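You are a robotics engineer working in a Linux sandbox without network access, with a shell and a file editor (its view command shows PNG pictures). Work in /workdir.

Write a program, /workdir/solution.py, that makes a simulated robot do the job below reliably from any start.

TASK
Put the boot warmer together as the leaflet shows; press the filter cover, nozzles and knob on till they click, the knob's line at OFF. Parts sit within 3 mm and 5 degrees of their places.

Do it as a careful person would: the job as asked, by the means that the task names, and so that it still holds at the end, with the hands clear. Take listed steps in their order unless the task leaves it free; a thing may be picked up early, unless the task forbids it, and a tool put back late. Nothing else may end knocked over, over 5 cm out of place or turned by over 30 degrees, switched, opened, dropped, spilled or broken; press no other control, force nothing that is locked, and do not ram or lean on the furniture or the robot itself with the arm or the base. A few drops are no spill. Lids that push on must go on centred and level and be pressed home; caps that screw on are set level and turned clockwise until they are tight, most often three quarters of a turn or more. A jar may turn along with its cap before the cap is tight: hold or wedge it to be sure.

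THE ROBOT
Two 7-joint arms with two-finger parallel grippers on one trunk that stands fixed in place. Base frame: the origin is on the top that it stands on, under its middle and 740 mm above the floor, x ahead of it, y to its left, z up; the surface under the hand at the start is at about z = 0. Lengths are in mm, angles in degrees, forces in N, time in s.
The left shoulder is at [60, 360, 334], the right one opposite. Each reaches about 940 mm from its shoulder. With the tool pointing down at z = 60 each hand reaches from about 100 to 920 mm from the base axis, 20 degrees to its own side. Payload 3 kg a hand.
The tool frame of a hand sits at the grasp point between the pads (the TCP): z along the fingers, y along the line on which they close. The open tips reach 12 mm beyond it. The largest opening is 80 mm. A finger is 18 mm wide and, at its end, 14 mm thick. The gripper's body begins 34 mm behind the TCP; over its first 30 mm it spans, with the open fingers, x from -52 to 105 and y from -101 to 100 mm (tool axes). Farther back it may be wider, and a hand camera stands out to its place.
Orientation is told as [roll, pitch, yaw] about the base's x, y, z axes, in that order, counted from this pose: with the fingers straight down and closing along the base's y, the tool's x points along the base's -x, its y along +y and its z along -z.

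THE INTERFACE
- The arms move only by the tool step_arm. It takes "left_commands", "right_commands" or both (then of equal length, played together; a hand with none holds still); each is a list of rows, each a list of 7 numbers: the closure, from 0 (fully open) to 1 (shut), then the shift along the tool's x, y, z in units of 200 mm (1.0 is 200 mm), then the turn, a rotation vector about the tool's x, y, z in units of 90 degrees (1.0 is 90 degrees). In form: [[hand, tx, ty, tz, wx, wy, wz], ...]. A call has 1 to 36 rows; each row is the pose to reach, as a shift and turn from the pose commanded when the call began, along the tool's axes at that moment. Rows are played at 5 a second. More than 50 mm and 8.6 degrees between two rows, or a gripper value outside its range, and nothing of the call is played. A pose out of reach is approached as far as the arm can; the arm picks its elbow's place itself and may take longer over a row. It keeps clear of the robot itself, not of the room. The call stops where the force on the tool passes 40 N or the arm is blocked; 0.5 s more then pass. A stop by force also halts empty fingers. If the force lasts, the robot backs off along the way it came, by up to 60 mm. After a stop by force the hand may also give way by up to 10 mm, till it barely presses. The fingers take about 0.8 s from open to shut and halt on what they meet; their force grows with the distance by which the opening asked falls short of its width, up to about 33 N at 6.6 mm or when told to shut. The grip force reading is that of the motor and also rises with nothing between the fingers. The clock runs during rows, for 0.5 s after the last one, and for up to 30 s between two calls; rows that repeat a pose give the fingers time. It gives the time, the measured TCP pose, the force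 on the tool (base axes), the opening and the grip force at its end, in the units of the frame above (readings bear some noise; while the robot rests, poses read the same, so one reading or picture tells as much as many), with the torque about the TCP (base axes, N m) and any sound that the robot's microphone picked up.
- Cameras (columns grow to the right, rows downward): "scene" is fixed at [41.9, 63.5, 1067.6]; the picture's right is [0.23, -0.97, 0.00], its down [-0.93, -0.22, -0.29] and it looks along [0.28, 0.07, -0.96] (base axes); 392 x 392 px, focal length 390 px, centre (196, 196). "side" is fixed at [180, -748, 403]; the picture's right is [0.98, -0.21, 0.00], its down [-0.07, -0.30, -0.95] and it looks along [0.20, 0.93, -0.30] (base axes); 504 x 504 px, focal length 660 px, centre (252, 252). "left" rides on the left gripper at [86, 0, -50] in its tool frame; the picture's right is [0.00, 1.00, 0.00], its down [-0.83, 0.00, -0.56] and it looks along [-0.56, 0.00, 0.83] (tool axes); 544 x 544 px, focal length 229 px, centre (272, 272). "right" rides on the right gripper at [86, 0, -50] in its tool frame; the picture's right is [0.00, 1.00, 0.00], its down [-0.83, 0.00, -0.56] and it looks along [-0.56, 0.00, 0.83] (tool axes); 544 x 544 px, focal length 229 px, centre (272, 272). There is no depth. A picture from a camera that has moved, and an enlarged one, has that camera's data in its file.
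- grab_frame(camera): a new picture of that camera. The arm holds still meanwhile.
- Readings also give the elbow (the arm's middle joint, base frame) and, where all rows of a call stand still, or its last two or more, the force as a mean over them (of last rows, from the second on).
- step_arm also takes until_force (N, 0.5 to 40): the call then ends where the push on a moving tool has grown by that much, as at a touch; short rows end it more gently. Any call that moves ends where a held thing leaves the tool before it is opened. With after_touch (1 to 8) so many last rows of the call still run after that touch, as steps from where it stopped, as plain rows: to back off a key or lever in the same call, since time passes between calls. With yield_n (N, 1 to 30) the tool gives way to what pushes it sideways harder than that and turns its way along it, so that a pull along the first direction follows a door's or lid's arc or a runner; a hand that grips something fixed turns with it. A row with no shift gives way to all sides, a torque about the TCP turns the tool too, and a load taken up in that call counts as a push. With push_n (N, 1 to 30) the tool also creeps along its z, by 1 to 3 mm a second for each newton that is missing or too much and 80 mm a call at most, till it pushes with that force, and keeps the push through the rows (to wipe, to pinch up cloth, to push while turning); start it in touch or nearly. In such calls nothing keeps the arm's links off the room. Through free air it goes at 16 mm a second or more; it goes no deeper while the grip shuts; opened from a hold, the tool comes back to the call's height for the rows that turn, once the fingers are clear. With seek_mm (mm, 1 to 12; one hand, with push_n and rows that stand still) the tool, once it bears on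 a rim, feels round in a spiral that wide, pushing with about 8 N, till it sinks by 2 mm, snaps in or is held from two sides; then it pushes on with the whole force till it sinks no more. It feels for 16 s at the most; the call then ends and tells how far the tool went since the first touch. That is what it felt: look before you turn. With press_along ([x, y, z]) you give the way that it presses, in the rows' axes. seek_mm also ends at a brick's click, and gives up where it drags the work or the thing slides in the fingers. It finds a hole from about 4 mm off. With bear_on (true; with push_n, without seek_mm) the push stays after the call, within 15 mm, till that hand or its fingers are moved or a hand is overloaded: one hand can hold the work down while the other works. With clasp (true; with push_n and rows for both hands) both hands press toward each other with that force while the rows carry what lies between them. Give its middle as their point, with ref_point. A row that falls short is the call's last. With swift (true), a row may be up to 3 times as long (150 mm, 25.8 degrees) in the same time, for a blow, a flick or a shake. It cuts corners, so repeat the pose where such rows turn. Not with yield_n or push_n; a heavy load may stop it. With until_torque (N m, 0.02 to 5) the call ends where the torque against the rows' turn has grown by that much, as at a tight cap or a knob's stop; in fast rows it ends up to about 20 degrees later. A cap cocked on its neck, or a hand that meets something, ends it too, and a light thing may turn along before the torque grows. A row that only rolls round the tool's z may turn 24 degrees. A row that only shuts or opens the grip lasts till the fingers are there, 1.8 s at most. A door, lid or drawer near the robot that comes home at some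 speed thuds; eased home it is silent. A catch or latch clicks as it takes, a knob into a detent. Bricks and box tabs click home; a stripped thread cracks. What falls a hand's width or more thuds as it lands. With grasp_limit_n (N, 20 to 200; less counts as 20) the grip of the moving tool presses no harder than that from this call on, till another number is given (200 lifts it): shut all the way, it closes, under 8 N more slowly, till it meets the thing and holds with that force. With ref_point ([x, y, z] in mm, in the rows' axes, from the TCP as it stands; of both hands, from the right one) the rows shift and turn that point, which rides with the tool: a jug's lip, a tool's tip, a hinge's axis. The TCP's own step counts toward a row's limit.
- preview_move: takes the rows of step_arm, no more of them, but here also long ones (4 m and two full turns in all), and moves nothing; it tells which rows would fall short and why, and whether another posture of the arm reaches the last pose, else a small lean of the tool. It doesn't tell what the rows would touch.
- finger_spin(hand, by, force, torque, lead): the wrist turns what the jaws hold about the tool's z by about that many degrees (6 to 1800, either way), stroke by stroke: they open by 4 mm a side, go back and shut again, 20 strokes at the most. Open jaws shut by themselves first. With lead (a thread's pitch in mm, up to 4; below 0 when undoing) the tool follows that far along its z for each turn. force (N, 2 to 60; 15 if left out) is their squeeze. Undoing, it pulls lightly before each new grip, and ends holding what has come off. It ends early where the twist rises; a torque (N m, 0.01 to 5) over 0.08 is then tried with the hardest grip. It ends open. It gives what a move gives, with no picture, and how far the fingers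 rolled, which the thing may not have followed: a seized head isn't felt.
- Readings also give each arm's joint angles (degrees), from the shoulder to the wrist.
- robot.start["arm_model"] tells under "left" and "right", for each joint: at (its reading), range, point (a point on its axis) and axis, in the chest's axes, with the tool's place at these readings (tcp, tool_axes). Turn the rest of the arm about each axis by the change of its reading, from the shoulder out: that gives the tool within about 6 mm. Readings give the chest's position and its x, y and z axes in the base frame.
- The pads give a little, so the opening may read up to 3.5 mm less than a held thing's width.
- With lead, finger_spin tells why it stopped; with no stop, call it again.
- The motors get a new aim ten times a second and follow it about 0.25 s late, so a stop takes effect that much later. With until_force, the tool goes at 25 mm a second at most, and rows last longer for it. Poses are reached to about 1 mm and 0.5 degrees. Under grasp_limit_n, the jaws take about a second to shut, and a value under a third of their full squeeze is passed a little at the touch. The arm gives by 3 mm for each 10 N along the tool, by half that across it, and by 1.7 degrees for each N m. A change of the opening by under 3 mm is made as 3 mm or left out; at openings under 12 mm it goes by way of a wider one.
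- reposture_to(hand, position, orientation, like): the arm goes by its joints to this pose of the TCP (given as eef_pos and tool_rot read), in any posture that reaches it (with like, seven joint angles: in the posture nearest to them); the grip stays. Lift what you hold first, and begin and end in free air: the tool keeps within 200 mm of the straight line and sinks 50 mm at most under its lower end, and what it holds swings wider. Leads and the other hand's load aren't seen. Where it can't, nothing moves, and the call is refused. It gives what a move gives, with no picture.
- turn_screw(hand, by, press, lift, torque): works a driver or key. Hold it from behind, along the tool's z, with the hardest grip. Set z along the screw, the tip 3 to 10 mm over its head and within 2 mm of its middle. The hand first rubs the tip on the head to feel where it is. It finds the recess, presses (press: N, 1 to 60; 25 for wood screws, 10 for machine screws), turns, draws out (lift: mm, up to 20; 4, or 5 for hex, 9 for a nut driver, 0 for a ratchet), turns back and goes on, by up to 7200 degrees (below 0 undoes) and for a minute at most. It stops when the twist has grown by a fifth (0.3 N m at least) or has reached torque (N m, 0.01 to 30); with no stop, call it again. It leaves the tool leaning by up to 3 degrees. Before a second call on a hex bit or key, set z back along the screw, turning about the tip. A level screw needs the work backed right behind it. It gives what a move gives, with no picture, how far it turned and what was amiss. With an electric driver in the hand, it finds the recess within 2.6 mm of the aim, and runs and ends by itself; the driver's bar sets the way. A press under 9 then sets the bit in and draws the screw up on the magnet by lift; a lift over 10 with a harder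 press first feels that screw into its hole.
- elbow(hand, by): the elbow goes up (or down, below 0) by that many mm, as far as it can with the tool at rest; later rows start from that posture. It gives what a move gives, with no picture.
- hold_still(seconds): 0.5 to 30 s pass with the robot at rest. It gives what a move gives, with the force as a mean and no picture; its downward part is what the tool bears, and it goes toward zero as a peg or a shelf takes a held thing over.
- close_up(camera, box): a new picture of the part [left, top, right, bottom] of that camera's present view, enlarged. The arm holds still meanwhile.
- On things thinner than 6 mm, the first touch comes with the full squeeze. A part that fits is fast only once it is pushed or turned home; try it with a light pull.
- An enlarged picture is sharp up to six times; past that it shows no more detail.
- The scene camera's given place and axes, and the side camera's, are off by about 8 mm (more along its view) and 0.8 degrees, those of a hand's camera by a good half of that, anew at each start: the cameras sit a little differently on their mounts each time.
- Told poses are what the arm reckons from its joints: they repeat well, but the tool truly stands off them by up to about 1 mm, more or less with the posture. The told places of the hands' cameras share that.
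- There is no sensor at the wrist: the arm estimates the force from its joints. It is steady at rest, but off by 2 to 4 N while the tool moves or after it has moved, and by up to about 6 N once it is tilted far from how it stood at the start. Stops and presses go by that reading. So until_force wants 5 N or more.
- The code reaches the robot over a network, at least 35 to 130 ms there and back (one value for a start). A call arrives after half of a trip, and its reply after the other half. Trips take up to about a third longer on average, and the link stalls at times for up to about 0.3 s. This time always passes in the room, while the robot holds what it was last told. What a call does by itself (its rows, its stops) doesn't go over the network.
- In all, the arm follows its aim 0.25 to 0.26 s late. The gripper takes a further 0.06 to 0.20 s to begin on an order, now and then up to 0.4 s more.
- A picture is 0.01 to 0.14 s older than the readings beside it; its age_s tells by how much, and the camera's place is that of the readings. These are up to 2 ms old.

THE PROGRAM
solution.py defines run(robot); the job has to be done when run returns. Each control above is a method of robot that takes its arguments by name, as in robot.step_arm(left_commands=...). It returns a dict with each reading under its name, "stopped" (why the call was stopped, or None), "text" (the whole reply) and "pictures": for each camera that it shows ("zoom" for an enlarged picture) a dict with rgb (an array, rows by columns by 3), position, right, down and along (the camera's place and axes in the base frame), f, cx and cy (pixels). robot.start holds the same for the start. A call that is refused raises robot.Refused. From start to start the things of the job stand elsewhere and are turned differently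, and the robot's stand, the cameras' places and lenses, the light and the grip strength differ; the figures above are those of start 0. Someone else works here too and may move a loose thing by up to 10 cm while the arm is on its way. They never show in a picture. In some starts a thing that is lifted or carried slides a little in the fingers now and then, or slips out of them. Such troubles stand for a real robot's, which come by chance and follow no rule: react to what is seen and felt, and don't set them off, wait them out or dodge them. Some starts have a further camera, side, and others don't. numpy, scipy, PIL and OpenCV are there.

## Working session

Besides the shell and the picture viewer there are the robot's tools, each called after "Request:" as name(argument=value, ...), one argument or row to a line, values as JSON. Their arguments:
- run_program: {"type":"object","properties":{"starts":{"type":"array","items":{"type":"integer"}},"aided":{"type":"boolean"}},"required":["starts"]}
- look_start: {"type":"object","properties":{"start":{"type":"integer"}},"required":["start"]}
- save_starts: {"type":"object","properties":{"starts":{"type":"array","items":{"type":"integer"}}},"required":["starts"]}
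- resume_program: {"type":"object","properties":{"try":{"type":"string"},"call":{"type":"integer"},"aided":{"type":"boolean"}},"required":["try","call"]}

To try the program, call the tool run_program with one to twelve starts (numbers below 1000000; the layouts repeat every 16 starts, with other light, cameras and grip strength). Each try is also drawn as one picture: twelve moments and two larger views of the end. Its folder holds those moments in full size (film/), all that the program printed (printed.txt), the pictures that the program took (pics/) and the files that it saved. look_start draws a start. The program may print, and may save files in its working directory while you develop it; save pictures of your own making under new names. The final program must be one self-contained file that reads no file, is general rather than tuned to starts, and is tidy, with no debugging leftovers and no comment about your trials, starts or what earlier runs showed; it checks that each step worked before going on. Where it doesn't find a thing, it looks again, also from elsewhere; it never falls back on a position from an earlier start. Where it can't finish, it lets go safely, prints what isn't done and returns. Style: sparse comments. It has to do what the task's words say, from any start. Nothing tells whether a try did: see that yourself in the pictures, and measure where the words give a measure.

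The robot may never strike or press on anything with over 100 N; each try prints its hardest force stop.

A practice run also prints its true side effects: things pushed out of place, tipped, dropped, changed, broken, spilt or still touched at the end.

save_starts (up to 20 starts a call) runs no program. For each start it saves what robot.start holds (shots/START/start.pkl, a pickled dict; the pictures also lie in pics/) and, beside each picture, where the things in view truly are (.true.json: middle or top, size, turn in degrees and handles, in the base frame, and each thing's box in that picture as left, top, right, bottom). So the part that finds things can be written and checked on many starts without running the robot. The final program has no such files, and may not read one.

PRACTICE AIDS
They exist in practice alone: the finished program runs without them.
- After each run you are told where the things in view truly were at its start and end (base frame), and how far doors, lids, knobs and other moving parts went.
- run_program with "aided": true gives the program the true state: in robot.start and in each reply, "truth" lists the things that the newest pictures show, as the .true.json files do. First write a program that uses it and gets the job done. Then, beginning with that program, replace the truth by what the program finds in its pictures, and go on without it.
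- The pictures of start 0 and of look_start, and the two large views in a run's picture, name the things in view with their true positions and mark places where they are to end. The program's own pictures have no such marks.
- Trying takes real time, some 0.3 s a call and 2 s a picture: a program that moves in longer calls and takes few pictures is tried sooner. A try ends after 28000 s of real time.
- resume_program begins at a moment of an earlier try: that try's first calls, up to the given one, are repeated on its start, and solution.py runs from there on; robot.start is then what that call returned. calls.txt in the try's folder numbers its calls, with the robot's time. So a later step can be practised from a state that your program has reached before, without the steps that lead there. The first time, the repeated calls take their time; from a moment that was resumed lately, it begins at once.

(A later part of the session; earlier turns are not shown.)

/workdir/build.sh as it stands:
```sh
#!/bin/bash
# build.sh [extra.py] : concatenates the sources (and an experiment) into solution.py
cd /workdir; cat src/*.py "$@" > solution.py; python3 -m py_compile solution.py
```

View /workdir/runs/047_start0/film.png

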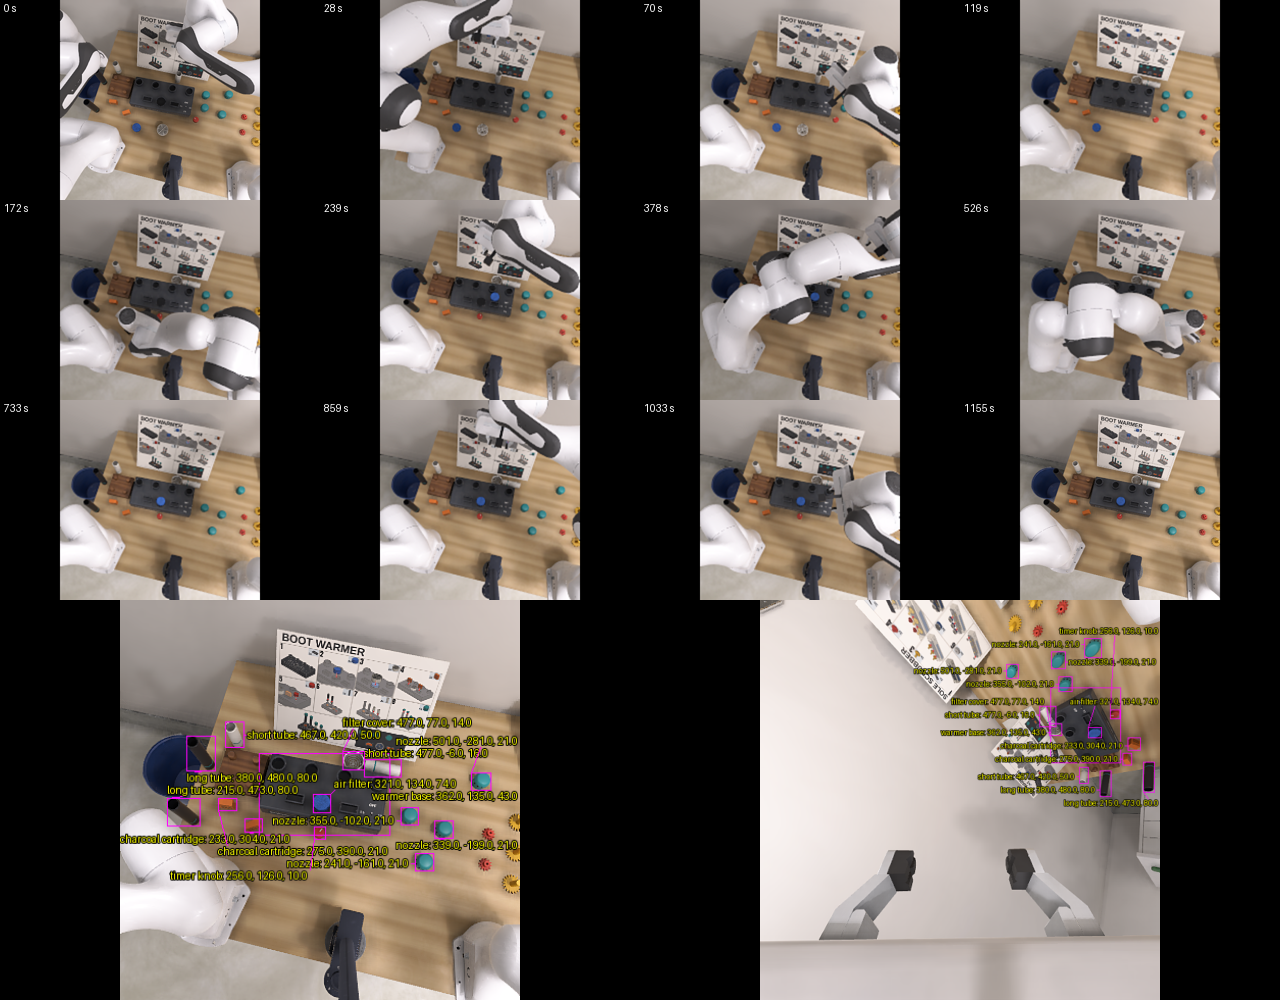

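```bash
cd /workdir && cat src/d_plan.py
```

```text
# ---------------------------------------------------------------- planning

FAR = 60.0
PLAY = 14.0         # the jaws open this much wider than the part
STAND_OFF = 55.0    # the hand looks from this far above before it goes for a part
HOVER = 28.0        # a part is looked at this far above the rim that takes it
SLIDE, SLIDE_TURN = 46.0, 15.0      # the base may be slid and turned this far to make room for a hand
SWINGS = (0, -22, 22, -45, 45, -70, 70)
PARKED = {"left": np.array([40, -55, 0, 80, 0, 115, -45.0]), "right": np.array([0, -55, 0, 80, 0, 115, -45.0])}


def other_hand(hand):
    return HANDS[hand == "left"]


def cheapest(choices):
    return min(filter(None, choices), key=lambda choice: choice.cost, default=None)


def room(points, solids, radii=0.0):
    """The least distance from each set of points [n, m, 3] to the solids."""
    centre = points.mean(1)
    spread = (np.linalg.norm(points - centre[:, None], axis=2) + radii).max(1)
    least = np.full(len(points), FAR)
    for solid in solids:
        near = solid.distance(centre) < spread + FAR
        if near.any():
            least[near] = np.minimum(least[near], (solid.distance(points[near]) - radii).min(1))
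    return least


def sphere_gaps(a, ra, b, rb):
    square = (a * a).sum(-1)[..., None] + (b * b).sum(-1)[..., None, :] - 2 * a @ np.swapaxes(b, -1, -2)
    return np.sqrt(np.maximum(square, 0)) - np.asarray(ra)[..., None] - rb


def hand_room(T, gap, solids):
    """Spare distance around the hand at the poses T."""
    return np.minimum(room(place(T, PALM_POINTS), solids) - 4, room(place(T, finger_points(gap)), solids) - 1.5)


def dragged(T, handle, shift):
    """Where the base comes to lie when a point of it is drawn along: its friction lets it turn as it slides."""
    step, gyration = shift * (1, 1, 0) / 6, 99.0 ** 2
    for count in range(6):
        lever = (handle + count * step - T[:3, 3]) * (1, 1, 0)
        move = (gyration * step + lever * (lever @ step)) / (gyration + lever @ lever)
        T = pose(T[:3, 3] + move, turn(Z, np.degrees(np.cross(lever, move)[2] / gyration)) @ T[:3, :3])
    return T


class Grasp:
    """The tool's pose in the frame of a part: spun round its axis, then tilted about the closing line."""

    def __init__(self, kind, grip, spin, tilt):
        height, self.bite, roll = (*grip, 0)[:3]
        R = turn(Z, spin) @ turn(X, roll) @ TOOL_DOWN @ turn(Y, tilt)
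        self.T = pose(height * Z - (12 - self.bite) * R[:, 2], R)
        self.grip, self.spin, self.tilt = grip, spin, tilt
        self.width = kind.width_at(height) if kind.round and not roll else abs(R[:, 1]) @ kind.size
        self.gap = min(self.width + PLAY, 79.0)

    def as_held(self, grip, spin):
        """This grasp as it has turned out, spun on round the part's axis."""
        grasp = copy.copy(self)
        grasp.T, grasp.spin = pose(R=turn(Z, spin)) @ np.linalg.inv(grip), self.spin + spin
        return grasp


@functools.lru_cache(None)
def grasp_families(kind):
    """Grasps that differ only in their spin, with a handicap for each family; the best come first."""
    families = []
    for (rank, grip), tilt in itertools.product(enumerate(kind.grips), np.arange(-172.5, 181, 7.5)):
        if kind.width_at(grip[0]) < kind.size[0] and abs(tilt) < 135:
            continue    # a narrow foot can only be held from below
        if grip[2:] and (tilt if kind.round else not -90 < tilt <= 90):
            continue    # from end to end, tilts repeat what the spins give
        for offset in (0,) if kind.round or grip[2:] else (0, 90):
            grasps = [Grasp(kind, grip, spin, tilt) for spin in range(offset, 360, 15 if kind.round else 180)]
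            if room(place(grasps[0].T[None], PALM_POINTS), kind.solids)[0] > 4:
                poor_view = 4 * (tilt < -15) + (tilt < 0) + 2 * (45 < tilt < 75)
                families.append((abs(tilt) / 15 + poor_view + 2 * rank + offset / 30 + 3 * (tilt % 15 > 0), grasps))
    return sorted(families, key=lambda family: family[0])


class Option:
    """A way for one hand to be at a part: its posture there, and the one above from which it comes."""

    def __init__(self, hand, grasp, q, q_above, cost):
        self.hand, self.grasp, self.q, self.q_above, self.cost = hand, grasp, q, q_above, cost


class Transfer:
    def __init__(self, part, goal, pick, put, cost, tip=np.eye(4)):
        self.part, self.goal, self.pick, self.put, self.cost = part, goal, pick, put, cost
        self.tip = tip          # of a part that is being turned over: how it leans at the goal when it is let go
        self.spin = pose(R=turn(Z, put.grasp.spin - pick.grasp.spin)) @ tip if put else None
        self.stroke = None      # of a tube that serves as a rake: the part that it pushes on from the goal, and how far


class Planner:
    def __init__(self, start):
        chest = pose(start["chest position"], np.array(start["chest axes"]).T)
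        self.chains = {h: Chain(start["arm_model"][h], chest) for h in HANDS}
        self.q = {h: np.array(start[h + "_joint angles"], float) for h in HANDS}
        self.things = []
        self.base = self.home = None
        self.unseen = list(UNSEEN)
        self.bare_table = np.zeros((0, 3))
        self.shunned = []       # hands and poses of grasps that have gone wrong
        self.upset = False      # whether anything has fallen, so that parts may lie in any attitude
        self.stuck = []         # things for which the present search has found no move
        self.random = np.random.default_rng(0)
        self.fixtures = list(FIXTURES)
        self.trunk = np.array([(*chain.shoulder[:2], z) for chain in self.chains.values() for z in (30, 70, 110, 150)])
        for chain in self.chains.values():
            x, y = chain.shoulder[:2]
            self.fixtures += [cylinder(74, 0, 85, x, y), cylinder(64, 85, 140, x, y),
                              Solid((x - 155, y - 96, 0), (x + 5, y + 96, 95))]

    def obstacles(self, without=()):
        return self.fixtures + self.unseen + [s for t in self.things if t not in without for s in t.solids]

    def loose(self, kind=None):
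        return [t for t in self.things if t.kind in KIT and not t.fitted and kind in (None, t.kind)]

    def arm_room(self, hand, q, solids, other_q=None, load=None):
        """Spare distance of the links from the room, from the other arm and from each other."""
        chain, other = self.chains[hand], self.chains[other_hand(hand)]
        balls, radii, link = chain.spheres(q), chain.radii, chain.link
        moving = (link >= 2) & (link < 7)
        spare = room(balls[:, moving], solids, radii[moving]) - 6
        others = other.spheres(PARKED[other_hand(hand)] if other_q is None else other_q)
        spare = np.minimum(spare, sphere_gaps(balls, radii, others, other.radii).min((1, 2)) - 16)
        spare = np.minimum(spare, sphere_gaps(balls[:, link == 7], radii[link == 7], self.trunk, 102).min((1, 2)))
        for outer, inner in (((link >= 5) & (radii < 60), link <= 2),
                             (link == 7, (link <= 5) & (radii > 39) & (radii != 52))):
            gaps = sphere_gaps(balls[:, outer], radii[outer], balls[:, inner], radii[inner])
            spare = np.minimum(spare, gaps.min((1, 2)) - 4)
        if load is not None:
            points = place(chain.forward(q), load)
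            own = sphere_gaps(points, 0.0, balls[:, link <= 5], radii[link <= 5]).min((1, 2))
            theirs = sphere_gaps(points, 0.0, others, other.radii).min((1, 2))
            spare = np.minimum.reduce([spare, own, theirs, room(points, solids)])
        return spare

    def clearance(self, hand, q, gap, solids, other_q=None, load=None):
        spare = self.arm_room(hand, q, solids, other_q, load)
        return np.minimum(spare, hand_room(self.chains[hand].forward(q), gap, solids))

    def postures(self, hand, T):
        """Postures with the elbow swung this way and that for each pose in T, and which of them reach it."""
        chain, count = self.chains[hand], len(SWINGS)
        wrist = T[:, :3, 3] - 207 * T[:, :3, 2] - chain.shoulder
        sign = np.sign(chain.axes[0, 2])
        q = np.tile([(swing, 25, -swing, 125, swing / 2, 55, -45.0) for swing in SWINGS], (len(T), 1))
        q[:, 0] += np.repeat(sign * np.degrees(np.arctan2(wrist[:, 1], wrist[:, 0])), count)
        T = np.repeat(T, count, 0)
        local = np.einsum("nij,ni->nj", chain.forward(q)[:, :3, :3], T[:, :3, 0])
        q[:, 6] += sign * np.degrees(np.arctan2(local[:, 1], local[:, 0]))
        q, arrived = chain.solve(T, np.clip(q, chain.low + 8, chain.high - 8))
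        return q.reshape(-1, count, 7), arrived.reshape(-1, count)

    def strain(self, hand, q):
        """How awkward the postures are, and how far from the present one."""
        chain = self.chains[hand]
        edge = np.minimum(q - chain.low, chain.high - q)
        return ((np.maximum(16 - edge, 0) ** 2).sum(-1) / 50 + np.maximum(45 - q[..., 3], 0) / 5
                + (abs(q[..., 2]) + abs(q[..., 4])) / 70 + np.maximum(abs(q[..., 4]) - 100, 0) / 4
                + abs(q - self.q[hand]).max(-1) / 150)

    def reach(self, hand, T, handicap=0.0, gap=80.0):
        """The easiest clear posture for any of the poses T, or None."""
        solids = self.obstacles()
        q, ok = self.postures(hand, T)
        cost, q = (self.strain(hand, q) + np.reshape(handicap, (-1, 1)))[ok], q[ok]
        clear = self.clearance(hand, q, gap, solids) > 12 if len(q) else ok
        return q[clear][cost[clear].argmin()] if clear.any() else None

    def options(self, hand, kind, T_part, grasps, solids, rise=STAND_OFF):
        """The best way to come down on the part with each of the grasps."""
        chain, gap = self.chains[hand], grasps[0].gap
        T = T_part @ np.array([g.T for g in grasps])
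        lean = np.degrees(np.arccos(np.clip(-T[:, 2, 2], -1, 1)))
        allowed = (lean < (92 if kind in TUBES else 62)) & (abs(T[:, 2, 1]) < (0.45 if kind.round else 0.72))
        for shunned_hand, T_shunned in self.shunned:
            allowed &= (shunned_hand != hand) | (abs(T - T_shunned) * (60, 60, 60, 1) > 12).any((1, 2))
        keep, spare = np.flatnonzero(allowed), np.full(len(T), FAR)
        for part in (0, 0.35, 0.7, 1):
            if len(keep):
                near = [s for s in solids if s is not TABLE or part > 0]
                spare[keep] = np.minimum(spare[keep], hand_room(shifted(T[keep], part * rise * Z), gap, near))
                keep = keep[spare[keep] > 0]
        if len(keep):
            pinching = room(place(T[keep], finger_points(grasps[0].width)), solids)
            keep = keep[(hand_room(T[keep], gap, [TABLE]) > 0) & (pinching > -3)]
        if not len(keep):
            return []
        q, ok = self.postures(hand, T[keep])
        index, q = np.repeat(keep, q.shape[1])[ok.ravel()], q[ok]
        if not len(q):
            return []
        above, ok = chain.solve(shifted(T[index], rise * Z), q, 12)
        ok &= abs(above - q).max(1) < 0.35 * rise + 6
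        links = np.minimum(self.arm_room(hand, q, solids), self.arm_room(hand, above, solids))
        lever = np.linalg.norm((T[index, :3, 3] - place(T_part, kind.middle))[:, :2], axis=1)
        cost = (np.maximum(self.strain(hand, q), self.strain(hand, above)) + np.maximum(24 - links, 0) / 5
                + np.maximum(18 - spare[index], 0) / 3 + (lean[index] / 25) ** 1.5 + 20 * abs(T[index, 2, 1])
                + np.maximum(lever - 25, 0) / 2.5)
        best = {index[i]: Option(hand, grasps[index[i]], q[i], above[i], cost[i])
                for i in np.argsort(-cost) if ok[i] and links[i] > 0}
        return list(best.values())

    def transfer(self, part, goal, rise, spins, fitting=False, shift=None):
        """The cheapest way to take the part from where it is to the goal, and on by the shift; None if there is none."""
        kind, solids, best = part.kind, self.obstacles((part,)), None
        for handicap, grasps in grasp_families(kind):
            if best and handicap + 3 >= best.cost:
                break
            if fitting and not -15 <= grasps[0].tilt <= 90:
                continue
            for hand in HANDS:
                picks = self.options(hand, kind, part.T, grasps, solids)
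                puts = self.options(hand, kind, goal, grasps, solids, rise) if picks else []
                puts = [put for put in puts if shift is None or self.glides(put, shift, solids)]
                for pick, put in itertools.product(picks, puts):
                    cost = handicap + pick.cost + put.cost + abs(pick.q - put.q).max() / 120
                    if (put.grasp.spin - pick.grasp.spin) % (360 / spins) == 0 and (not best or cost < best.cost):
                        best = Transfer(part, goal, pick, put, cost)
        return best

    def in_the_way(self, part, T, rise=STAND_OFF, more=()):
        """The fewest loose things that keep the hands from the part at T; None if fixed ones do."""
        loose = [t for t in self.loose() if t is not part]
        solids, best, lowest = self.obstacles((part, *loose)) + list(more), None, np.inf
        for handicap, grasps in grasp_families(part.kind):
            if best == [] or handicap + 3 >= lowest:
                break
            for hand in HANDS:
                for option in self.options(hand, part.kind, T, grasps, solids, rise):
                    path = np.linspace(option.q, option.q_above, 4)
                    near = [t for t in loose if np.linalg.norm(t.middle - T[:3, 3]) < 330]
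                    least = np.minimum(self.clearance(hand, path, option.grasp.gap, []), 0)
                    things = [t for t in near if (self.clearance(hand, path, option.grasp.gap, t.solids) < least).any()]
                    cost = handicap + option.cost + 8 * len(things)
                    if cost < lowest:
                        best, lowest = things, cost
        return best

    def spots(self, part, avoid):
        """Bare places on the table where the part could wait, the roomiest first."""
        points = self.bare_table + 25 * Z
        spare = np.full(len(points), 125.0)
        for solid in self.obstacles((part,)):
            if solid is not TABLE:
                low = max(part.kind.height, solid.centre[2] + solid.half[2]) < 50
                spare = np.minimum(spare, solid.distance(points) * (1.8 if low else 1))
        away = np.linalg.norm((points - part.middle)[:, :2], axis=1)
        score = spare - 0.04 * away - 0.03 * abs(points[:, 0] - 400)
        for thing in avoid:
            score -= np.maximum(270 - np.linalg.norm(points - thing.middle, axis=1), 0)
        score[(spare < max(45, part.kind.size[0] + 5)) | (away < 50) & part.upright] = -np.inf
        while len(points) and np.isfinite(score.max()):
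            best = score.argmax()
            yield self.bare_table[best]
            score[np.linalg.norm(points - points[best], axis=1) < 70] = -np.inf

    def set_aside(self, part, avoid):
        """A transfer that stands the part on a bare place away from the things to avoid, or gets it nearer to that."""
< truncated lines 271-288 >
...eturn cheapest(found)

    def lay_aside(self, part, spots):
        """A transfer that lays the lying part where it can be stood up from, or None."""
        before, solids = part.T, [solid for solid in self.obstacles((part,)) if solid is not TABLE]
        for spot in spots:
            found = []
            for yaw in range(0, 360, 45):
                part.T = goal = shifted(part.kind.resting(turn(Z, yaw) @ part.kind.level(before[:3, :3])), spot)
                onward = room(place(goal[None], part.kind.shell), solids)[0] > 25 and self.stand_on(part, [spot])
                part.T = before
                if transfer := onward and self.transfer(part, goal, STAND_OFF, 24):
                    transfer.cost += onward.cost
                    found.append(transfer)
            if found:
                return cheapest(found)
        return None

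    def turn_over(self, part, spots):
        """A transfer that turns the part upright, or from its head on to its side: let go, it falls the last bit."""
        kind, solids = part.kind, self.obstacles((part,))
        picks = [cheapest(self.options(hand, kind, part.T, grasps, solids)) for _, grasps in grasp_families(kind) for hand in HANDS]
        picks = sorted(filter(None, picks), key=lambda pick: pick.cost)
        for stance, spot in itertools.product((0, 90) if part.T[2, 2] < -0.5 else (0,), spots):
            best = None
            for short, pick in itertools.product((0, 0.25, 0.45, 0.65), picks):
                line = pick.grasp.T[:3, 1]
                toppling = np.degrees(np.arctan2(np.linalg.norm(np.cross(Z, line) * kind.size), kind.height))
                angle = stance + short * abs(stance - toppling)
                handicap = pick.cost + 12 * short + 0.7 * (9 - pick.grasp.bite)
                if not best or handicap + 2 < best.cost:
                    tip = kind.resting(turn(line, -np.copysign(angle, pick.grasp.tilt)))
                    if transfer := self.onward(part, pick, np.linalg.inv(pick.grasp.T), pose(spot), STAND_OFF, 24, tip):
                        transfer.cost += handicap
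                        best = cheapest([best, transfer])
            if best:
                return best
        return None

    def onward(self, part, pick, grip, goal, rise, spins, tip=np.eye(4)):
        """The cheapest way to bring the part to the goal as it now sits in the hand, or None."""
        grasps = [pick.grasp.as_held(grip @ np.linalg.inv(tip), spin) for spin in range(0, 360, 360 // spins)]
        puts = self.options(pick.hand, part.kind, goal, grasps, self.obstacles((part,)), rise)
        return cheapest(Transfer(part, goal, pick, put, put.cost, tip) for put in puts)

    def put_away(self, part, pick, grip):
        """A transfer that stands the held part on a bare place, or None."""
        spots = itertools.islice(self.spots(part, ()), 20)
        found = filter(None, (self.onward(part, pick, grip, pose(spot), STAND_OFF, 24) for spot in spots))
        return cheapest(itertools.islice(found, 3))

    def glides(self, option, shift, solids):
        """Whether the hand can go on along the shift, and rise at its end."""
        chain, q = self.chains[option.hand], np.array([option.q, option.q_above])
        for _ in range(4):
            q, ok = chain.solve(shifted(chain.forward(q), shift / 4), q, 12)
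            if not ok.all() or self.clearance(option.hand, q, option.grasp.gap, solids).min() < 3:
                return False
        return True

    def collar_grasp(self, collar, shift):
        """The best way to hold a socket's collar all the way along the shift, or None."""
        grasps, solids = grasp_families(COLLAR)[0][1], self.obstacles((self.base,))
        return cheapest(option for hand in HANDS for option in self.options(hand, COLLAR, collar.T, grasps, self.obstacles())
                        if self.glides(option, shift, solids))

    def slide_base(self, part, waiting):
        """A slide of the base that lets a hand get at the part, or the move that has to come before it."""
        base, before, slides = self.base, self.base.T, []

        def strikes(goal, solids):
            now, then = room(place(np.array([before, goal]), BASE.shell), solids)
            return then < min(now - 1, 8)

        for xy, angle in itertools.product(SOCKETS, (0, -15, 15, -35, 35, -60, 60, 180, -150, 150)):
            collar, longest = Thing(COLLAR, before @ pose((*xy, DECK))), {}
            for shift in np.outer(range(8, 80, 3), turn(Z, angle) @ X):
                goal = dragged(before, collar.T[:3, 3], shift)
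                struck = [t for t in self.things if t is not base and not t.fitted and strikes(goal, t.solids)]
                distance, spin = gap_between(goal, self.home)
                if (distance > SLIDE or spin > SLIDE_TURN or strikes(goal, self.unseen)
                        or any(t.kind not in KIT or t in waiting for t in struck)):
                    break
                gain = BASE.solids[0].at(goal).distance(part.middle) - 6 * len(struck)
                longest[len(struck)] = gain, collar, shift, goal, struck
            slides += longest.values()
        for gain, collar, shift, goal, struck in sorted(slides, key=lambda slide: -slide[0])[:10]:
            base.T = goal
            frees = self.in_the_way(part, part.T) is not None
            base.T = before
            if frees and struck:
                if transfer := self.make_way(struck[0], (*waiting, part)):
                    return transfer
            elif frees and (option := self.collar_grasp(collar, shift)):
                return Transfer(collar, shifted(collar.T, shift), option, None, option.cost)
        return None

    def openness(self, points):
        """How much room an upright hand has at each of the points, on average over its turns."""
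        T = np.array([pose(point, turn(Z, spin) @ TOOL_DOWN) for point in points for spin in range(0, 360, 30)])
        solids = self.obstacles(self.loose()) + [cylinder(118, 0, 250, *chain.shoulder[:2]) for chain in self.chains.values()]
        return np.minimum(room(place(T, PALM_POINTS), solids), 15).reshape(len(points), -1).mean(1)

    def strokes(self, part):
        """Pushes that bring the part into the open, the best first: their shift, their start, and what they would strike."""
        shifts = np.array([[length * turn(Z, angle) @ X for length in (35, 70, 105, 140)] for angle in range(0, 360, 15)])
        gains = np.array([self.openness(part.middle + row) for row in shifts]) - 0.06 * np.linalg.norm(shifts, axis=2)
        fixed, done = [solid for solid in self.obstacles(self.loose()) if solid is not TABLE], set()
        for index in np.argsort(-gains, axis=None)[:(gains > self.openness([part.middle]) + 1).sum()]:
            direction, length = np.unravel_index(index, gains.shape)
            way = unit(shifts[direction, length])
            shift, behind = shifts[direction, length] + 7 * way, part.middle - np.outer(range(20, 130), way)
            foot = behind[(part.solids[0].distance(behind) > 23).argmax()] * (1, 1, 0) + 4 * Z
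            lane = np.linspace(0 * shift, shift, 9)[:, None]
            pushed, pusher = place(part.T, part.kind.shell) + lane, SHORT_TUBE.shell + foot + lane

            def strikes(solids):
                spare = room(pushed, solids)
                return spare.min() < min(spare[0] - 1, 12) or room(pusher, solids).min() < 6

            if direction not in done and not strikes(fixed) and np.linalg.norm(self.trunk - foot, axis=1).min() > 110:
                done.add(direction)
                yield shift, pose(foot), [thing for thing in self.loose() if thing is not part and strikes(thing.solids)]

    def rake(self, part, waiting):
        """A stroke with a tube that pushes the part into the open, or the move that has to come before it."""
        tubes = [t for t in self.loose(LONG_TUBE) + self.loose(SHORT_TUBE) if t.upright and t is not part]
        tool = next((tube for tube in tubes if self.in_the_way(tube, tube.T) == []), None)
        blockers = []
        for shift, start, struck in itertools.islice(self.strokes(part), 8 if tool else 0):
            struck = [thing for thing in struck if thing is not tool]
            if transfer := not struck and self.transfer(tool, start, STAND_OFF, 24, shift=shift):
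                transfer.stroke = part, shift
                return transfer
            if not blockers and (near := self.in_the_way(tool, start)) is not None:
                blockers = struck + near
        return self.clear_away(blockers, (*waiting, part))

    def clear_away(self, things, waiting):
        return next(filter(None, (self.make_way(thing, waiting) for thing in things)), None)

    def make_way(self, part, waiting=()):
        """A move that frees the part: of the part itself, of a thing in its way, of the base, or of a rake."""
        if len(waiting) > 3 or part in waiting or part in self.stuck:
            return None
        blockers = self.in_the_way(part, part.T)
        if blockers is None:
            transfer = self.slide_base(part, waiting)
        else:
            transfer = self.clear_away(blockers, (*waiting, part)) or self.set_aside(part, waiting)
        transfer = transfer or self.rake(part, waiting)
        if not transfer:
            self.stuck.append(part)
        return transfer

    def next_transfer(self, step, seat):
        """What to move next for this step: its part to the seat, or something out of the way."""
        parts, rise, self.stuck = self.loose(step.kind), step.depth + HOVER, []
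        if step.kind in TUBES:
            fitted = Thing(step.kind, seat)
            for thing in self.loose():
                near = np.linalg.norm((thing.middle - fitted.middle)[:2]) < 260
                if near and self.in_the_way(thing, thing.T, more=fitted.solids) is None:
                    if thing in parts:
                        parts = [thing]
                    elif transfer := self.make_way(thing, (fitted,)):
                        return transfer
        return (cheapest(self.transfer(part, seat, rise, step.kind.spins, True) for part in parts if not part.tumbled)
                or self.clear_away(self.in_the_way(parts[0], seat, rise) or [], (Thing(step.kind, seat),))
                or self.clear_away(parts, ()))


class Router:
    """Finds postures that lead an arm to the goal along straight, clear lines of its joints."""

    def __init__(self, plan, hand, goal, gap, held=None, grip=None):
        self.chain, self.random, self.ends = plan.chains[hand], plan.random, np.array([plan.q[hand], goal])
        self.spare = functools.partial(plan.clearance, hand, gap=gap, solids=plan.obstacles((held,)),
                                       other_q=plan.q[other_hand(hand)], load=place(grip, held.kind.shell) if held else None)
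        self.end_room, self.end_tips = np.minimum(self.spare(self.ends), 18), self.chain.forward(self.ends)[:, :3, 3]

    def passable(self, a, b):
        """Whether the line keeps clear; close to the route's ends it may be as tight as they are."""
        path = self.chain.spheres(np.linspace(a, b, 5))
        q = np.linspace(a, b, 3 + int(np.linalg.norm(np.diff(path, axis=0), axis=2).sum(0).max() / 14))
        away = np.linalg.norm(self.chain.forward(q)[:, None, :3, 3] - self.end_tips, axis=2)
        return (self.spare(q) >= np.minimum(18, (self.end_room - 1.5 + 0.1 * np.maximum(away - 25, 0)).min(1))).all()

    def trail(self, q):
        """Small steps from the posture toward more room, and upward."""
        steps = [q]
        while len(steps) < 16:
            tips = shifted(np.tile(self.chain.forward(steps[-1]), (40, 1, 1)), self.random.normal(0, 10, (40, 3)))
            tips[:, :3, :3] = tips[:, :3, :3] @ turn(Z, self.random.normal(0, 4, 40))
            trials = self.chain.solve(tips, steps[-1] + self.random.normal(0, 3, (40, 7)), 3, 5)[0]
            ranked = trials[np.argsort(-np.minimum(self.spare(trials), 24) - 0.15 * tips[:, 2, 3])]
            steps.append(next((trial for trial in ranked[:8] if self.passable(steps[-1], trial)), steps[-1]))
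        return steps

    def detours(self, start, goal, scatter):
        """Clear postures over the line from start to goal."""
        chain = self.chain
        rises = np.tile([30.0, 70, 120, 190, 280], 6)
        seeds = start + np.repeat([0, 0, 0.35, 0.65, 1, 1], 5)[:, None] * (goal - start)
        seeds = np.clip(seeds + scatter * self.random.normal(0, 8, seeds.shape), chain.low + 5, chain.high - 5)
        moves = rises[:, None] * (Z + np.repeat([0, 0.6, 0, 0, 0.6, 0], 5)[:, None] * X)
        moves += scatter * self.random.normal(0, 0.2, moves.shape) * (rises[:, None] + 30)
        q = chain.solve(shifted(chain.forward(seeds), moves), seeds, 20, 5)[0]
        return q[self.spare(q) > min(18, self.end_room.min() + 4)]

    def link(self, start, goal):
        """The shortest passable way through ever more detours, with its ends; None if there is none."""
        nodes, verdicts = np.array([start, goal]), {}
        for scatter in (0, 1, 2, 2, 3):
            nodes = np.vstack([nodes, self.detours(start, goal, scatter)])
            tips = self.chain.forward(nodes)[:, :3, 3]
            length = (20 + abs(nodes[:, None] - nodes).max(2) + np.linalg.norm(tips[:, None] - tips, axis=2) / 8
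                      + (tips[:, None, 2] + tips[:, 2]) / 30)
            for _ in range(120):
                for (i, j), good in verdicts.items():
                    if not good:
                        length[i, j] = length[j, i] = np.inf
                total, before = dijkstra(length, indices=1, return_predecessors=True)
                if np.isinf(total[0]):
                    break
                path = [0]
                while path[-1] != 1:
                    path.append(before[path[-1]])
                for edge in zip(path, path[1:]):
                    if edge not in verdicts:
                        verdicts[edge] = self.passable(*nodes[list(edge)])
                    if not verdicts[edge]:
                        break
                else:
                    return list(nodes[path])
        return None

    def shortened(self, path):
        kept = [0]
        while kept[-1] < len(path) - 1:
            farther = range(len(path) - 1, kept[-1] + 1, -1)
            kept.append(next((j for j in farther if self.passable(path[kept[-1]], path[j])), kept[-1] + 1))
        return [path[j] for j in kept]

    def route(self):
        """The postures from the present one to the goal, or None."""
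        if path := list(self.ends) if self.passable(*self.ends) else self.link(*self.ends):
            return path
        for _ in range(4):
            out, back = map(self.trail, self.ends)
            if middle := self.link(out[-1], back[-1]):
                return self.shortened(out + middle[1:-1] + back[::-1])
        return None
```

```bash
cd /workdir && ./build.sh && cp solution.py /tmp/solution_clean_ctx12.py && wc solution.py && grep -nE "open\(|pickle|truth|_say|imwrite|TODO|debug|trial|start [0-9]" solution.py; echo ---; grep -n "print(" solution.py; echo ---; sed -n 1,30p solution.py; python3 -m pyflakes solution.py 2>&1 | head
```

```text
  2217  13749 112970 solution.py
849:            trials = self.chain.solve(tips, steps[-1] + self.random.normal(0, 3, (40, 7)), 3, 5)[0]
850:            ranked = trials[np.argsort(-np.minimum(self.spare(trials), 24) - 0.15 * tips[:, 2, 3])]
851:            steps.append(next((trial for trial in ranked[:8] if self.passable(steps[-1], trial)), steps[-1]))
1175:        trials = np.vstack([best, best[random.integers(len(best), size=count)] + random.normal(0, spread, (count, len(leeway)))])
1176:        support = sum(e.support(trials @ np.array(slope)) for e, slope in zip(edges, zip(*slopes)))
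1177:        best = trials[np.argsort(-support / (1 + 0.05 * (trials ** 2).sum(1)))[:25]]
1416:        trials = shifted(np.repeat(poses[:, None], 30, 1), shifts)
1417:        trials[..., :3, :3] = turn(spins.reshape(-1, 3), 1).reshape(-1, 30, 3, 3) @ trials[..., :3, :3]
1418:        poses = trials[np.arange(len(poses)), mean_at(trials, shell - 2 * np.sign(shell)).argmax(1)]
---
1391:def footprint(points, shape=GRID.shape[:2]):
1432:        self.table = footprint(patches[:, 0]) > 0 if patches is not None else self.wood
1456:        self.ground |= grown(footprint(cells(place(thing.T, np.vstack(thing.kind.pieces)))), 8)
1483:            foot = footprint(points[:, :2] / CELL + half, patch.shape[:2]) > 0
2190:                print(f"{trouble}; looking again")
2203:                print(f"the hands are not clear yet: {trouble}")
2211:            print(f"stopped: {trouble}")
2212:            print("not fitted: " + ", ".join(step.kind.name for step in self.steps if not step.part))
---
"""Assembles the boot warmer in the leaflet's order, with both arms and their hand cameras."""
import contextlib
import copy
import functools
import itertools

import cv2
import numpy as np
from scipy.ndimage import gaussian_filter1d, map_coordinates, uniform_filter
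from scipy.sparse.csgraph import dijkstra
from scipy.spatial.transform import Rotation

X, Y, Z = np.eye(3)
TOOL_DOWN = np.diag([-1.0, 1.0, -1.0])
HANDS = ("left", "right")


# ---------------------------------------------------------------- geometry

def unit(v):
    v = np.asarray(v, float)
    return v / np.maximum(np.linalg.norm(v, axis=-1, keepdims=True), 1e-9)


def turn(axis, degrees):
    return Rotation.from_rotvec(np.multiply.outer(degrees, axis), degrees=True).as_matrix()


def pose(p=(0, 0, 0), R=np.eye(3)):
    T = np.eye(4)
python3.13: No module named pyflakes
```

Request:
run_program(
  starts=[128,129,130,131,132,133,134,135],
)

```text
start 128: the program ran to its end; ended at 743 s after 517 calls; force stops 0; side effects: none; picture: runs/048_start128/film.png
truly, at the start (base frame, mm): warmer base middle [362.0, 135.0, 43.0], turned -88.0 degrees; long tube middle [215.0, 473.0, 80.0], turned -73.0 degrees; long tube middle [380.0, 480.0, 80.0], turned -34.0 degrees; short tube middle [467.0, 420.0, 50.0], turned -5.0 degrees; short tube middle [485.0, 74.0, 50.0], turned 74.0 degrees; charcoal cartridge middle [233.0, 304.0, 21.0], turned 122.0 degrees; charcoal cartridge middle [275.0, 390.0, 21.0], turned -83.0 degrees; air filter middle [169.0, 231.0, 12.0], turned 66.0 degrees; nozzle middle [355.0, -102.0, 21.0], turned 13.0 degrees; nozzle middle [339.0, -199.0, 21.0], turned 8.0 degrees; nozzle middle [429.0, -97.0, 21.0], turned -107.0 degrees; nozzle middle [460.0, -220.0, 21.0], turned 50.0 degrees; filter cover middle [188.0, 94.0, 14.0], turned 146.0 degrees; timer knob middle [282.0, -69.0, 10.0], turned -32.0 degrees; leaflet middle [617.0, 115.0, 133.0], turned -90.0 degrees; peg board middle [378.0, 380.0, 18.0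], turned -90.0 degrees
truly, at the end (base frame, mm): warmer base middle [363.0, 134.0, 43.0], turned -88.0 degrees; long tube middle [402.0, 181.0, 142.0], turned -132.0 degrees; long tube middle [399.0, 271.0, 142.0], turned -77.0 degrees; short tube middle [407.0, 0.0, 112.0], turned -63.0 degrees; short tube middle [405.0, 90.0, 112.0], turned 166.0 degrees; charcoal cartridge middle [324.0, 61.0, 83.0], turned 92.0 degrees; charcoal cartridge middle [320.0, 205.0, 83.0], turned -88.0 degrees; air filter middle [321.0, 133.0, 74.0], turned 29.0 degrees; nozzle middle [402.0, 181.0, 229.0], turned 75.0 degrees; nozzle middle [407.0, 0.0, 169.0], turned 24.0 degrees; nozzle middle [399.0, 270.0, 229.0], turned -36.0 degrees; nozzle middle [405.0, 90.0, 169.0], turned 52.0 degrees; filter cover middle [321.0, 133.0, 76.0], turned 164.0 degrees; timer knob middle [325.0, 1.0, 73.0], turned -88.0 degrees
the nozzle has slipped out of the hand; looking again

start 129: the program ran to its end; ended at 683 s after 493 calls; force stops 0; side effects: none; picture: runs/048_start129/film.png
truly, at the start (base frame, mm): warmer base middle [360.0, 115.0, 43.0], turned -90.0 degrees; long tube middle [272.0, 324.0, 80.0], turned -13.0 degrees; long tube middle [481.0, 304.0, 80.0], turned 168.0 degrees; short tube middle [379.0, 412.0, 66.0], turned -72.0 degrees; short tube middle [205.0, 487.0, 50.0], turned -143.0 degrees; charcoal cartridge middle [198.0, 390.0, 21.0], turned 131.0 degrees; charcoal cartridge middle [183.0, 137.0, 21.0], turned 87.0 degrees; air filter middle [118.0, -72.0, 12.0], turned 73.0 degrees; nozzle middle [325.0, -112.0, 21.0], turned -95.0 degrees; nozzle middle [376.0, -192.0, 21.0], turned 12.0 degrees; nozzle middle [455.0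, -124.0, 21.0], turned 165.0 degrees; nozzle middle [489.0, -208.0, 21.0], turned -115.0 degrees; filter cover middle [225.0, -58.0, 14.0], turned -85.0 degrees; timer knob middle [247.0, -145.0, 10.0], turned -57.0 degrees; leaflet middle [625.0, 110.0, 133.0], turned -90.0 degrees; peg board middle [378.0, 387.0, 18.0], turned -88.0 degrees
truly, at the end (base frame, mm): warmer base middle [360.0, 115.0, 43.0], turned -90.0 degrees; long tube middle [400.0, 160.0, 142.0], turned -73.0 degrees; long tube middle [400.0, 250.0, 142.0], turned 168.0 degrees; short tube middle [400.0, 70.0, 112.0], turned -117.0 degrees; short tube middle [400.0, -20.0, 112.0], turned -158.0 degrees; charcoal cartridge middle [318.0, 43.0, 83.0], turned -90.0 degrees; charcoal cartridge middle [319.0, 186.0, 83.0], turned 90.0 degrees; air filter middle [318.0, 115.0, 74.0], turned 143.0 degrees; nozzle middle [400.0, 250.0, 229.0], turned -35.0 degrees; nozzle middle [400.0, 70.0, 169.0], turned 56.0 degrees; nozzle middle [400.0, 160.0, 229.0], turned 165.0 degrees; nozzle middle [400.0, -20.0, 169.0], turned -145.0 degrees; filter cover middle [318.0, 115.0, 76.0], turned 5.0 degrees; timer knob middle [318.0, -17.0, 73.0], turned -91.0 degrees

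start 130: the program ran to its end; ended at 719 s after 503 calls; force stops 0; side effects: none; picture: runs/048_start130/film.png
truly, at the start (base frame, mm): warmer base middle [359.0, 215.0, 43.0], turned -90.0 degrees; long tube middle [478.0, 468.0, 80.0], turned -31.0 degrees; long tube middle [277.0, 420.0, 80.0], turned -14.0 degrees; short tube middle [479.0, 279.0, 50.0], turned -77.0 degrees; short tube middle [184.0, 357.0, 50.0], turned 84.0 degrees; charcoal cartridge middle [208.0, 452.0, 21.0], turned 48.0 degrees; charcoal cartridge middle [547.0, 500.0, 21.0], turned -6.0 degrees; air filter middle [88.0, 101.0, 12.0], turned -6.0 degrees; nozzle middle [293.0, -6.0, 21.0], turned -153.0 degrees; nozzle middle [339.0, -107.0, 21.0], turned -94.0 degrees; nozzle middle [475.0, -31.0, 21.0], turned 148.0 degrees; nozzle middle [504.0, -130.0, 21.0], turned -45.0 degrees; filter cover middle [164.0, 224.0, 14.0], turned -177.0 degrees; timer knob middle [242.0, -81.0, 10.0], turned 125.0 degrees; peg board middle [378.0, 480.0, 18.0], turned -90.0 degrees; leaflet middle [624.0, 208.0, 133.0], turned -90.0 degrees
truly, at the end (base frame, mm): warmer base middle [359.0, 215.0, 43.0], turned -90.0 degrees; long tube middle [399.0, 351.0, 142.0], turned -46.0 degrees; long tube middle [400.0, 260.0, 142.0], turned 1.0 degrees; short tube middle [400.0, 170.0, 112.0], turned -107.0 degrees; short tube middle [400.0, 80.0, 112.0], turned 55.0 degrees; charcoal cartridge middle [318.0, 144.0, 83.0], turned -90.0 degrees; charcoal cartridge middle [317.0, 287.0, 83.0], turned -89.0 degrees; air filter middle [317.0, 214.0, 74.0], turned 16.0 degrees; nozzle middle [399.0, 351.0, 229.0], turned -106.0 degrees; nozzle middle [400.0, 80.0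, 169.0], turned -78.0 degrees; nozzle middle [400.0, 260.0, 229.0], turned 133.0 degrees; nozzle middle [400.0, 170.0, 169.0], turned -45.0 degrees; filter cover middle [318.0, 215.0, 76.0], turned 153.0 degrees; timer knob middle [318.0, 83.0, 73.0], turned -90.0 degrees

start 131: the program ran to its end; ended at 653 s after 471 calls; force stops 0; side effects: none; picture: runs/048_start131/film.png
truly, at the start (base frame, mm): warmer base middle [328.0, 132.0, 43.0], turned -91.0 degrees; long tube middle [181.0, 377.0, 80.0], turned 56.0 degrees; long tube middle [254.0, 335.0, 80.0], turned -124.0 degrees; short tube middle [342.0, 489.0, 50.0], turned 127.0 degrees; short tube middle [132.0, 211.0, 50.0], turned 145.0 degrees; charcoal cartridge middle [164.0, 452.0, 21.0], turned 43.0 degrees; charcoal cartridge middle [456.0, 255.0, 21.0], turned -136.0 degrees; air filter middle [157.0, 114.0, 12.0], turned -87.0 degrees; nozzle middle [363.0, -141.0, 21.0], turned -65.0 degrees; nozzle middle [217.0, -211.0, 21.0], turned -65.0 degrees; nozzle middle [476.0, -140.0, 21.0], turned 162.0 degrees; nozzle middle [375.0, -246.0, 21.0], turned -169.0 degrees; filter cover middle [164.0, -28.0, 14.0], turned 155.0 degrees; timer knob middle [290.0, -90.0, 10.0], turned 82.0 degrees; leaflet middle [617.0, 115.0, 133.0], turned -90.0 degrees; peg board middle [378.0, 380.0, 18.0], turned -90.0 degrees
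truly, at the end (base frame, mm): warmer base middle [328.0, 132.0, 43.0], turned -91.0 degrees; long tube middle [369.0, 176.0, 142.0], turned 10.0 degrees; long tube middle [370.0, 266.0, 142.0], turned -125.0 degrees; short tube middle [368.0, 86.0, 112.0], turned 127.0 degrees; short tube middle [367.0, -3.0, 112.0], turned 100.0 degrees; charcoal cartridge middle [286.0, 61.0, 83.0], turned -91.0 degrees; charcoal cartridge middle [288.0, 204.0, 83.0], turned 89.0 degrees; air filter middle [287.0, 133.0, 74.0], turned -68.0 degrees; nozzle middle [368.0, 86.0, 169.0], turned -66.0 degrees; nozzle middle [369.0, 176.0, 229.0], turned -21.0 degrees; nozzle middle [367.0, -3.0, 169.0], turned 176.0 degrees; nozzle middle [370.0, 266.0, 229.0], turned -124.0 degrees; filter cover middle [287.0, 132.0, 76.0], turned 169.0 degrees; timer knob middle [285.0, 0.0, 73.0], turned -88.0 degrees

start 132: the program ran to its end; ended at 879 s after 595 calls; force stops 0; side effects: none; picture: runs/048_start132/film.png
truly, at the start (base frame, mm): warmer base middle [371.0, 233.0, 43.0], turned -91.0 degrees; long tube middle [167.0, 440.0, 80.0], turned 10.0 degrees; long tube middle [352.0, 582.0, 80.0], turned 124.0 degrees; short tube middle [244.0, 377.0, 50.0], turned -100.0 degrees; short tube middle [240.0, 439.0, 50.0], turned -67.0 degrees; charcoal cartridge middle [530.0, 552.0, 21.0], turned -110.0 degrees; charcoal cartridge middle [254.0, 516.0, 21.0], turned -158.0 degrees; air filter middle [183.0, 247.0, 12.0], turned 27.0 degrees; nozzle middle [324.0, 0.0, 21.0], turned 81.0 degrees; nozzle middle [297.0, -110.0, 21.0], turned 78.0 degrees; nozzle middle [407.0, 5.0, 21.0], turned 36.0 degrees; nozzle middle [496.0, -109.0, 21.0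], turned -96.0 degrees; filter cover middle [167.0, 159.0, 14.0], turned 17.0 degrees; timer knob middle [150.0, 65.0, 10.0], turned 161.0 degrees; leaflet middle [584.0, 273.0, 133.0], turned -87.0 degrees; peg board middle [378.0, 480.0, 18.0], turned -90.0 degrees
truly, at the end (base frame, mm): warmer base middle [371.0, 233.0, 43.0], turned -91.0 degrees; long tube middle [412.0, 278.0, 142.0], turned -95.0 degrees; long tube middle [413.0, 368.0, 142.0], turned 108.0 degrees; short tube middle [411.0, 187.0, 112.0], turned -102.0 degrees; short tube middle [410.0, 98.0, 112.0], turned -53.0 degrees; charcoal cartridge middle [331.0, 306.0, 83.0], turned 90.0 degrees; charcoal cartridge middle [329.0, 162.0, 83.0], turned 89.0 degrees; air filter middle [330.0, 234.0, 74.0], turned 14.0 degrees; nozzle middle [412.0, 278.0, 229.0], turned 80.0 degrees; nozzle middle [411.0, 188.0, 169.0], turned 92.0 degrees; nozzle middle [413.0, 368.0, 229.0], turned -10.0 degrees; nozzle middle [410.0, 98.0, 169.0], turned -52.0 degrees; filter cover middle [330.0, 234.0, 76.0], turned 16.0 degrees; timer knob middle [328.0, 102.0, 73.0], turned -89.0 degrees
the short tube has slipped out of the hand; looking again

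start 133: the program ran to its end; ended at 740 s after 521 calls; force stops 0; side effects: none; picture: runs/048_start133/film.png
truly, at the start (base frame, mm): warmer base middle [363.0, 231.0, 43.0], turned -92.0 degrees; long tube middle [209.0, 497.0, 80.0], turned 28.0 degrees; long tube middle [178.0, 373.0, 80.0], turned 12.0 degrees; short tube middle [481.0, 566.0, 50.0], turned -176.0 degrees; short tube middle [273.0, 434.0, 50.0], turned 2.0 degrees; charcoal cartridge middle [483.0, 369.0, 21.0], turned 112.0 degrees; charcoal cartridge middle [272.0, 536.0, 21.0], turned 16.0 degrees; air filter middle [186.0, 305.0, 12.0], turned 95.0 degrees; nozzle middle [271.0, 11.0, 21.0], turned 176.0 degrees; nozzle middle [244.0, -97.0, 21.0], turned -112.0 degrees; nozzle middle [370.0, -49.0, 21.0], turned -51.0 degrees; nozzle middle [461.0, -63.0, 21.0], turned 44.0 degrees; filter cover middle [151.0, 157.0, 14.0], turned -126.0 degrees; timer knob middle [218.0, 81.0, 10.0], turned -111.0 degrees; leaflet middle [617.0, -515.0, 133.0], turned -90.0 degrees; peg board middle [378.0, 480.0, 18.0], turned -90.0 degrees
truly, at the end (base frame, mm): warmer base middle [398.0, 229.0, 43.0], turned -100.0 degrees; long tube middle [461.0, 355.0, 142.0], turned -12.0 degrees; long tube middle [445.0, 266.0, 142.0], turned -43.0 degrees; short tube middle [430.0, 177.0, 112.0], turned 175.0 degrees; short tube middle [414.0, 89.0, 112.0], turned 23.0 degrees; charcoal cartridge middle [370.0, 307.0, 83.0], turned -99.0 degrees; charcoal cartridge middle [345.0, 165.0, 83.0], turned -100.0 degrees; air filter middle [357.0, 236.0, 74.0], turned 107.0 degrees; nozzle middle [461.0, 355.0, 229.0], turned -178.0 degrees; nozzle middle [430.0, 177.0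, 169.0], turned -107.0 degrees; nozzle middle [445.0, 266.0, 229.0], turned -16.0 degrees; nozzle middle [414.0, 89.0, 169.0], turned 64.0 degrees; filter cover middle [357.0, 236.0, 76.0], turned -152.0 degrees; timer knob middle [334.0, 106.0, 73.0], turned -100.0 degrees

start 134: the program ran to its end; ended at 1229 s after 838 calls; force stops 0; side effects: none; picture: runs/048_start134/film.png
truly, at the start (base frame, mm): warmer base middle [350.0, 396.0, 43.0], turned -88.0 degrees; long tube middle [485.0, 451.0, 80.0], turned -66.0 degrees; long tube middle [199.0, 416.0, 80.0], turned -144.0 degrees; short tube middle [441.0, 763.0, 50.0], turned 175.0 degrees; short tube middle [407.0, 647.0, 50.0], turned 13.0 degrees; charcoal cartridge middle [212.0, 700.0, 21.0], turned 80.0 degrees; charcoal cartridge middle [197.0, 592.0, 21.0], turned 24.0 degrees; air filter middle [103.0, 577.0, 12.0], turned -1.0 degrees; nozzle middle [226.0, 182.0, 21.0], turned -117.0 degrees; nozzle middle [339.0, 53.0, 21.0], turned 51.0 degrees; nozzle middle [376.0, 175.0, 21.0], turned -95.0 degrees; nozzle middle [536.0, 108.0, 21.0], turned 42.0 degrees; filter cover middle [125.0, 220.0, 14.0], turned 85.0 degrees; timer knob middle [207.0, 83.0, 10.0], turned 178.0 degrees; peg board middle [326.0, 671.0, 18.0], turned -93.0 degrees; large gear middle [408.0, -97.0, 23.0], turned -76.0 degrees
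truly, at the end (base frame, mm): warmer base middle [319.0, 415.0, 43.0], turned -87.0 degrees; long tube middle [357.0, 462.0, 142.0], turned 94.0 degrees; long tube middle [353.0, 551.0, 142.0], turned -127.0 degrees; short tube middle [362.0, 372.0, 112.0], turned 87.0 degrees; short tube middle [367.0, 282.0, 112.0], turned -42.0 degrees; charcoal cartridge middle [275.0, 484.0, 83.0], turned 93.0 degrees; charcoal cartridge middle [281.0, 341.0, 83.0], turned -87.0 degrees; air filter middle [277.0, 413.0, 74.0], turned -135.0 degrees; nozzle middle [353.0, 551.0, 229.0], turned -9.0 degrees; nozzle middle [357.0, 462.0, 229.0], turned 131.0 degrees; nozzle middle [362.0, 372.0, 169.0], turned -123.0 degrees; nozzle middle [367.0, 282.0, 169.0], turned 60.0 degrees; filter cover middle [278.0, 413.0, 76.0], turned 92.0 degrees; timer knob middle [284.0, 281.0, 73.0], turned -87.0 degrees
the base is not where it was; looking again
the filter cover has slipped out of the hand; looking again
the long tube has slipped out of the hand; looking again
the short tube has slipped out of the hand; looking again

start 135: the program ran to its end; ended at 750 s after 517 calls; force stops 0; side effects: none; picture: runs/048_start135/film.png
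truly, at the start (base frame, mm): warmer base middle [359.0, 115.0, 43.0], turned -90.0 degrees; long tube middle [325.0, 379.0, 32.0], turned -93.0 degrees; long tube middle [481.0, 47.0, 80.0], turned 112.0 degrees; short tube middle [155.0, 254.0, 50.0], turned 163.0 degrees; short tube middle [503.0, 448.0, 50.0], turned 48.0 degrees; charcoal cartridge middle [251.0, 422.0, 21.0], turned 68.0 degrees; charcoal cartridge middle [481.0, 205.0, 21.0], turned 110.0 degrees; air filter middle [206.0, 148.0, 12.0], turned -108.0 degrees; nozzle middle [278.0, -92.0, 21.0], turned -99.0 degrees; nozzle middle [152.0, -147.0, 21.0], turned -163.0 degrees; nozzle middle [466.0, -98.0, 21.0], turned -20.0 degrees; nozzle middle [352.0, -188.0, 21.0], turned -170.0 degrees; filter cover middle [144.0, 12.0, 14.0], turned -115.0 degrees; timer knob middle [68.0, 57.0, 10.0], turned 73.0 degrees; leaflet middle [621.0, 125.0, 133.0], turned -90.0 degrees; peg board middle [378.0, 380.0, 18.0], turned -90.0 degrees
truly, at the end (base frame, mm): warmer base middle [359.0, 115.0, 43.0], turned -90.0 degrees; long tube middle [400.0, 160.0, 142.0], turned 125.0 degrees; long tube middle [400.0, 250.0, 142.0], turned 113.0 degrees; short tube middle [400.0, -20.0, 112.0], turned 178.0 degrees; short tube middle [400.0, 70.0, 112.0], turned 33.0 degrees; charcoal cartridge middle [318.0, 43.0, 83.0], turned -90.0 degrees; charcoal cartridge middle [317.0, 187.0, 83.0], turned 90.0 degrees; air filter middle [318.0, 114.0, 74.0], turned -97.0 degrees; nozzle middle [400.0, 250.0, 229.0], turned -39.0 degrees; nozzle middle [400.0, -20.0, 169.0], turned -134.0 degrees; nozzle middle [400.0, 160.0, 229.0], turned -35.0 degrees; nozzle middle [400.0, 70.0, 169.0], turned -154.0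 degrees; filter cover middle [318.0, 115.0, 76.0], turned -84.0 degrees; timer knob middle [318.0, -17.0, 73.0], turned -89.0 degrees
```

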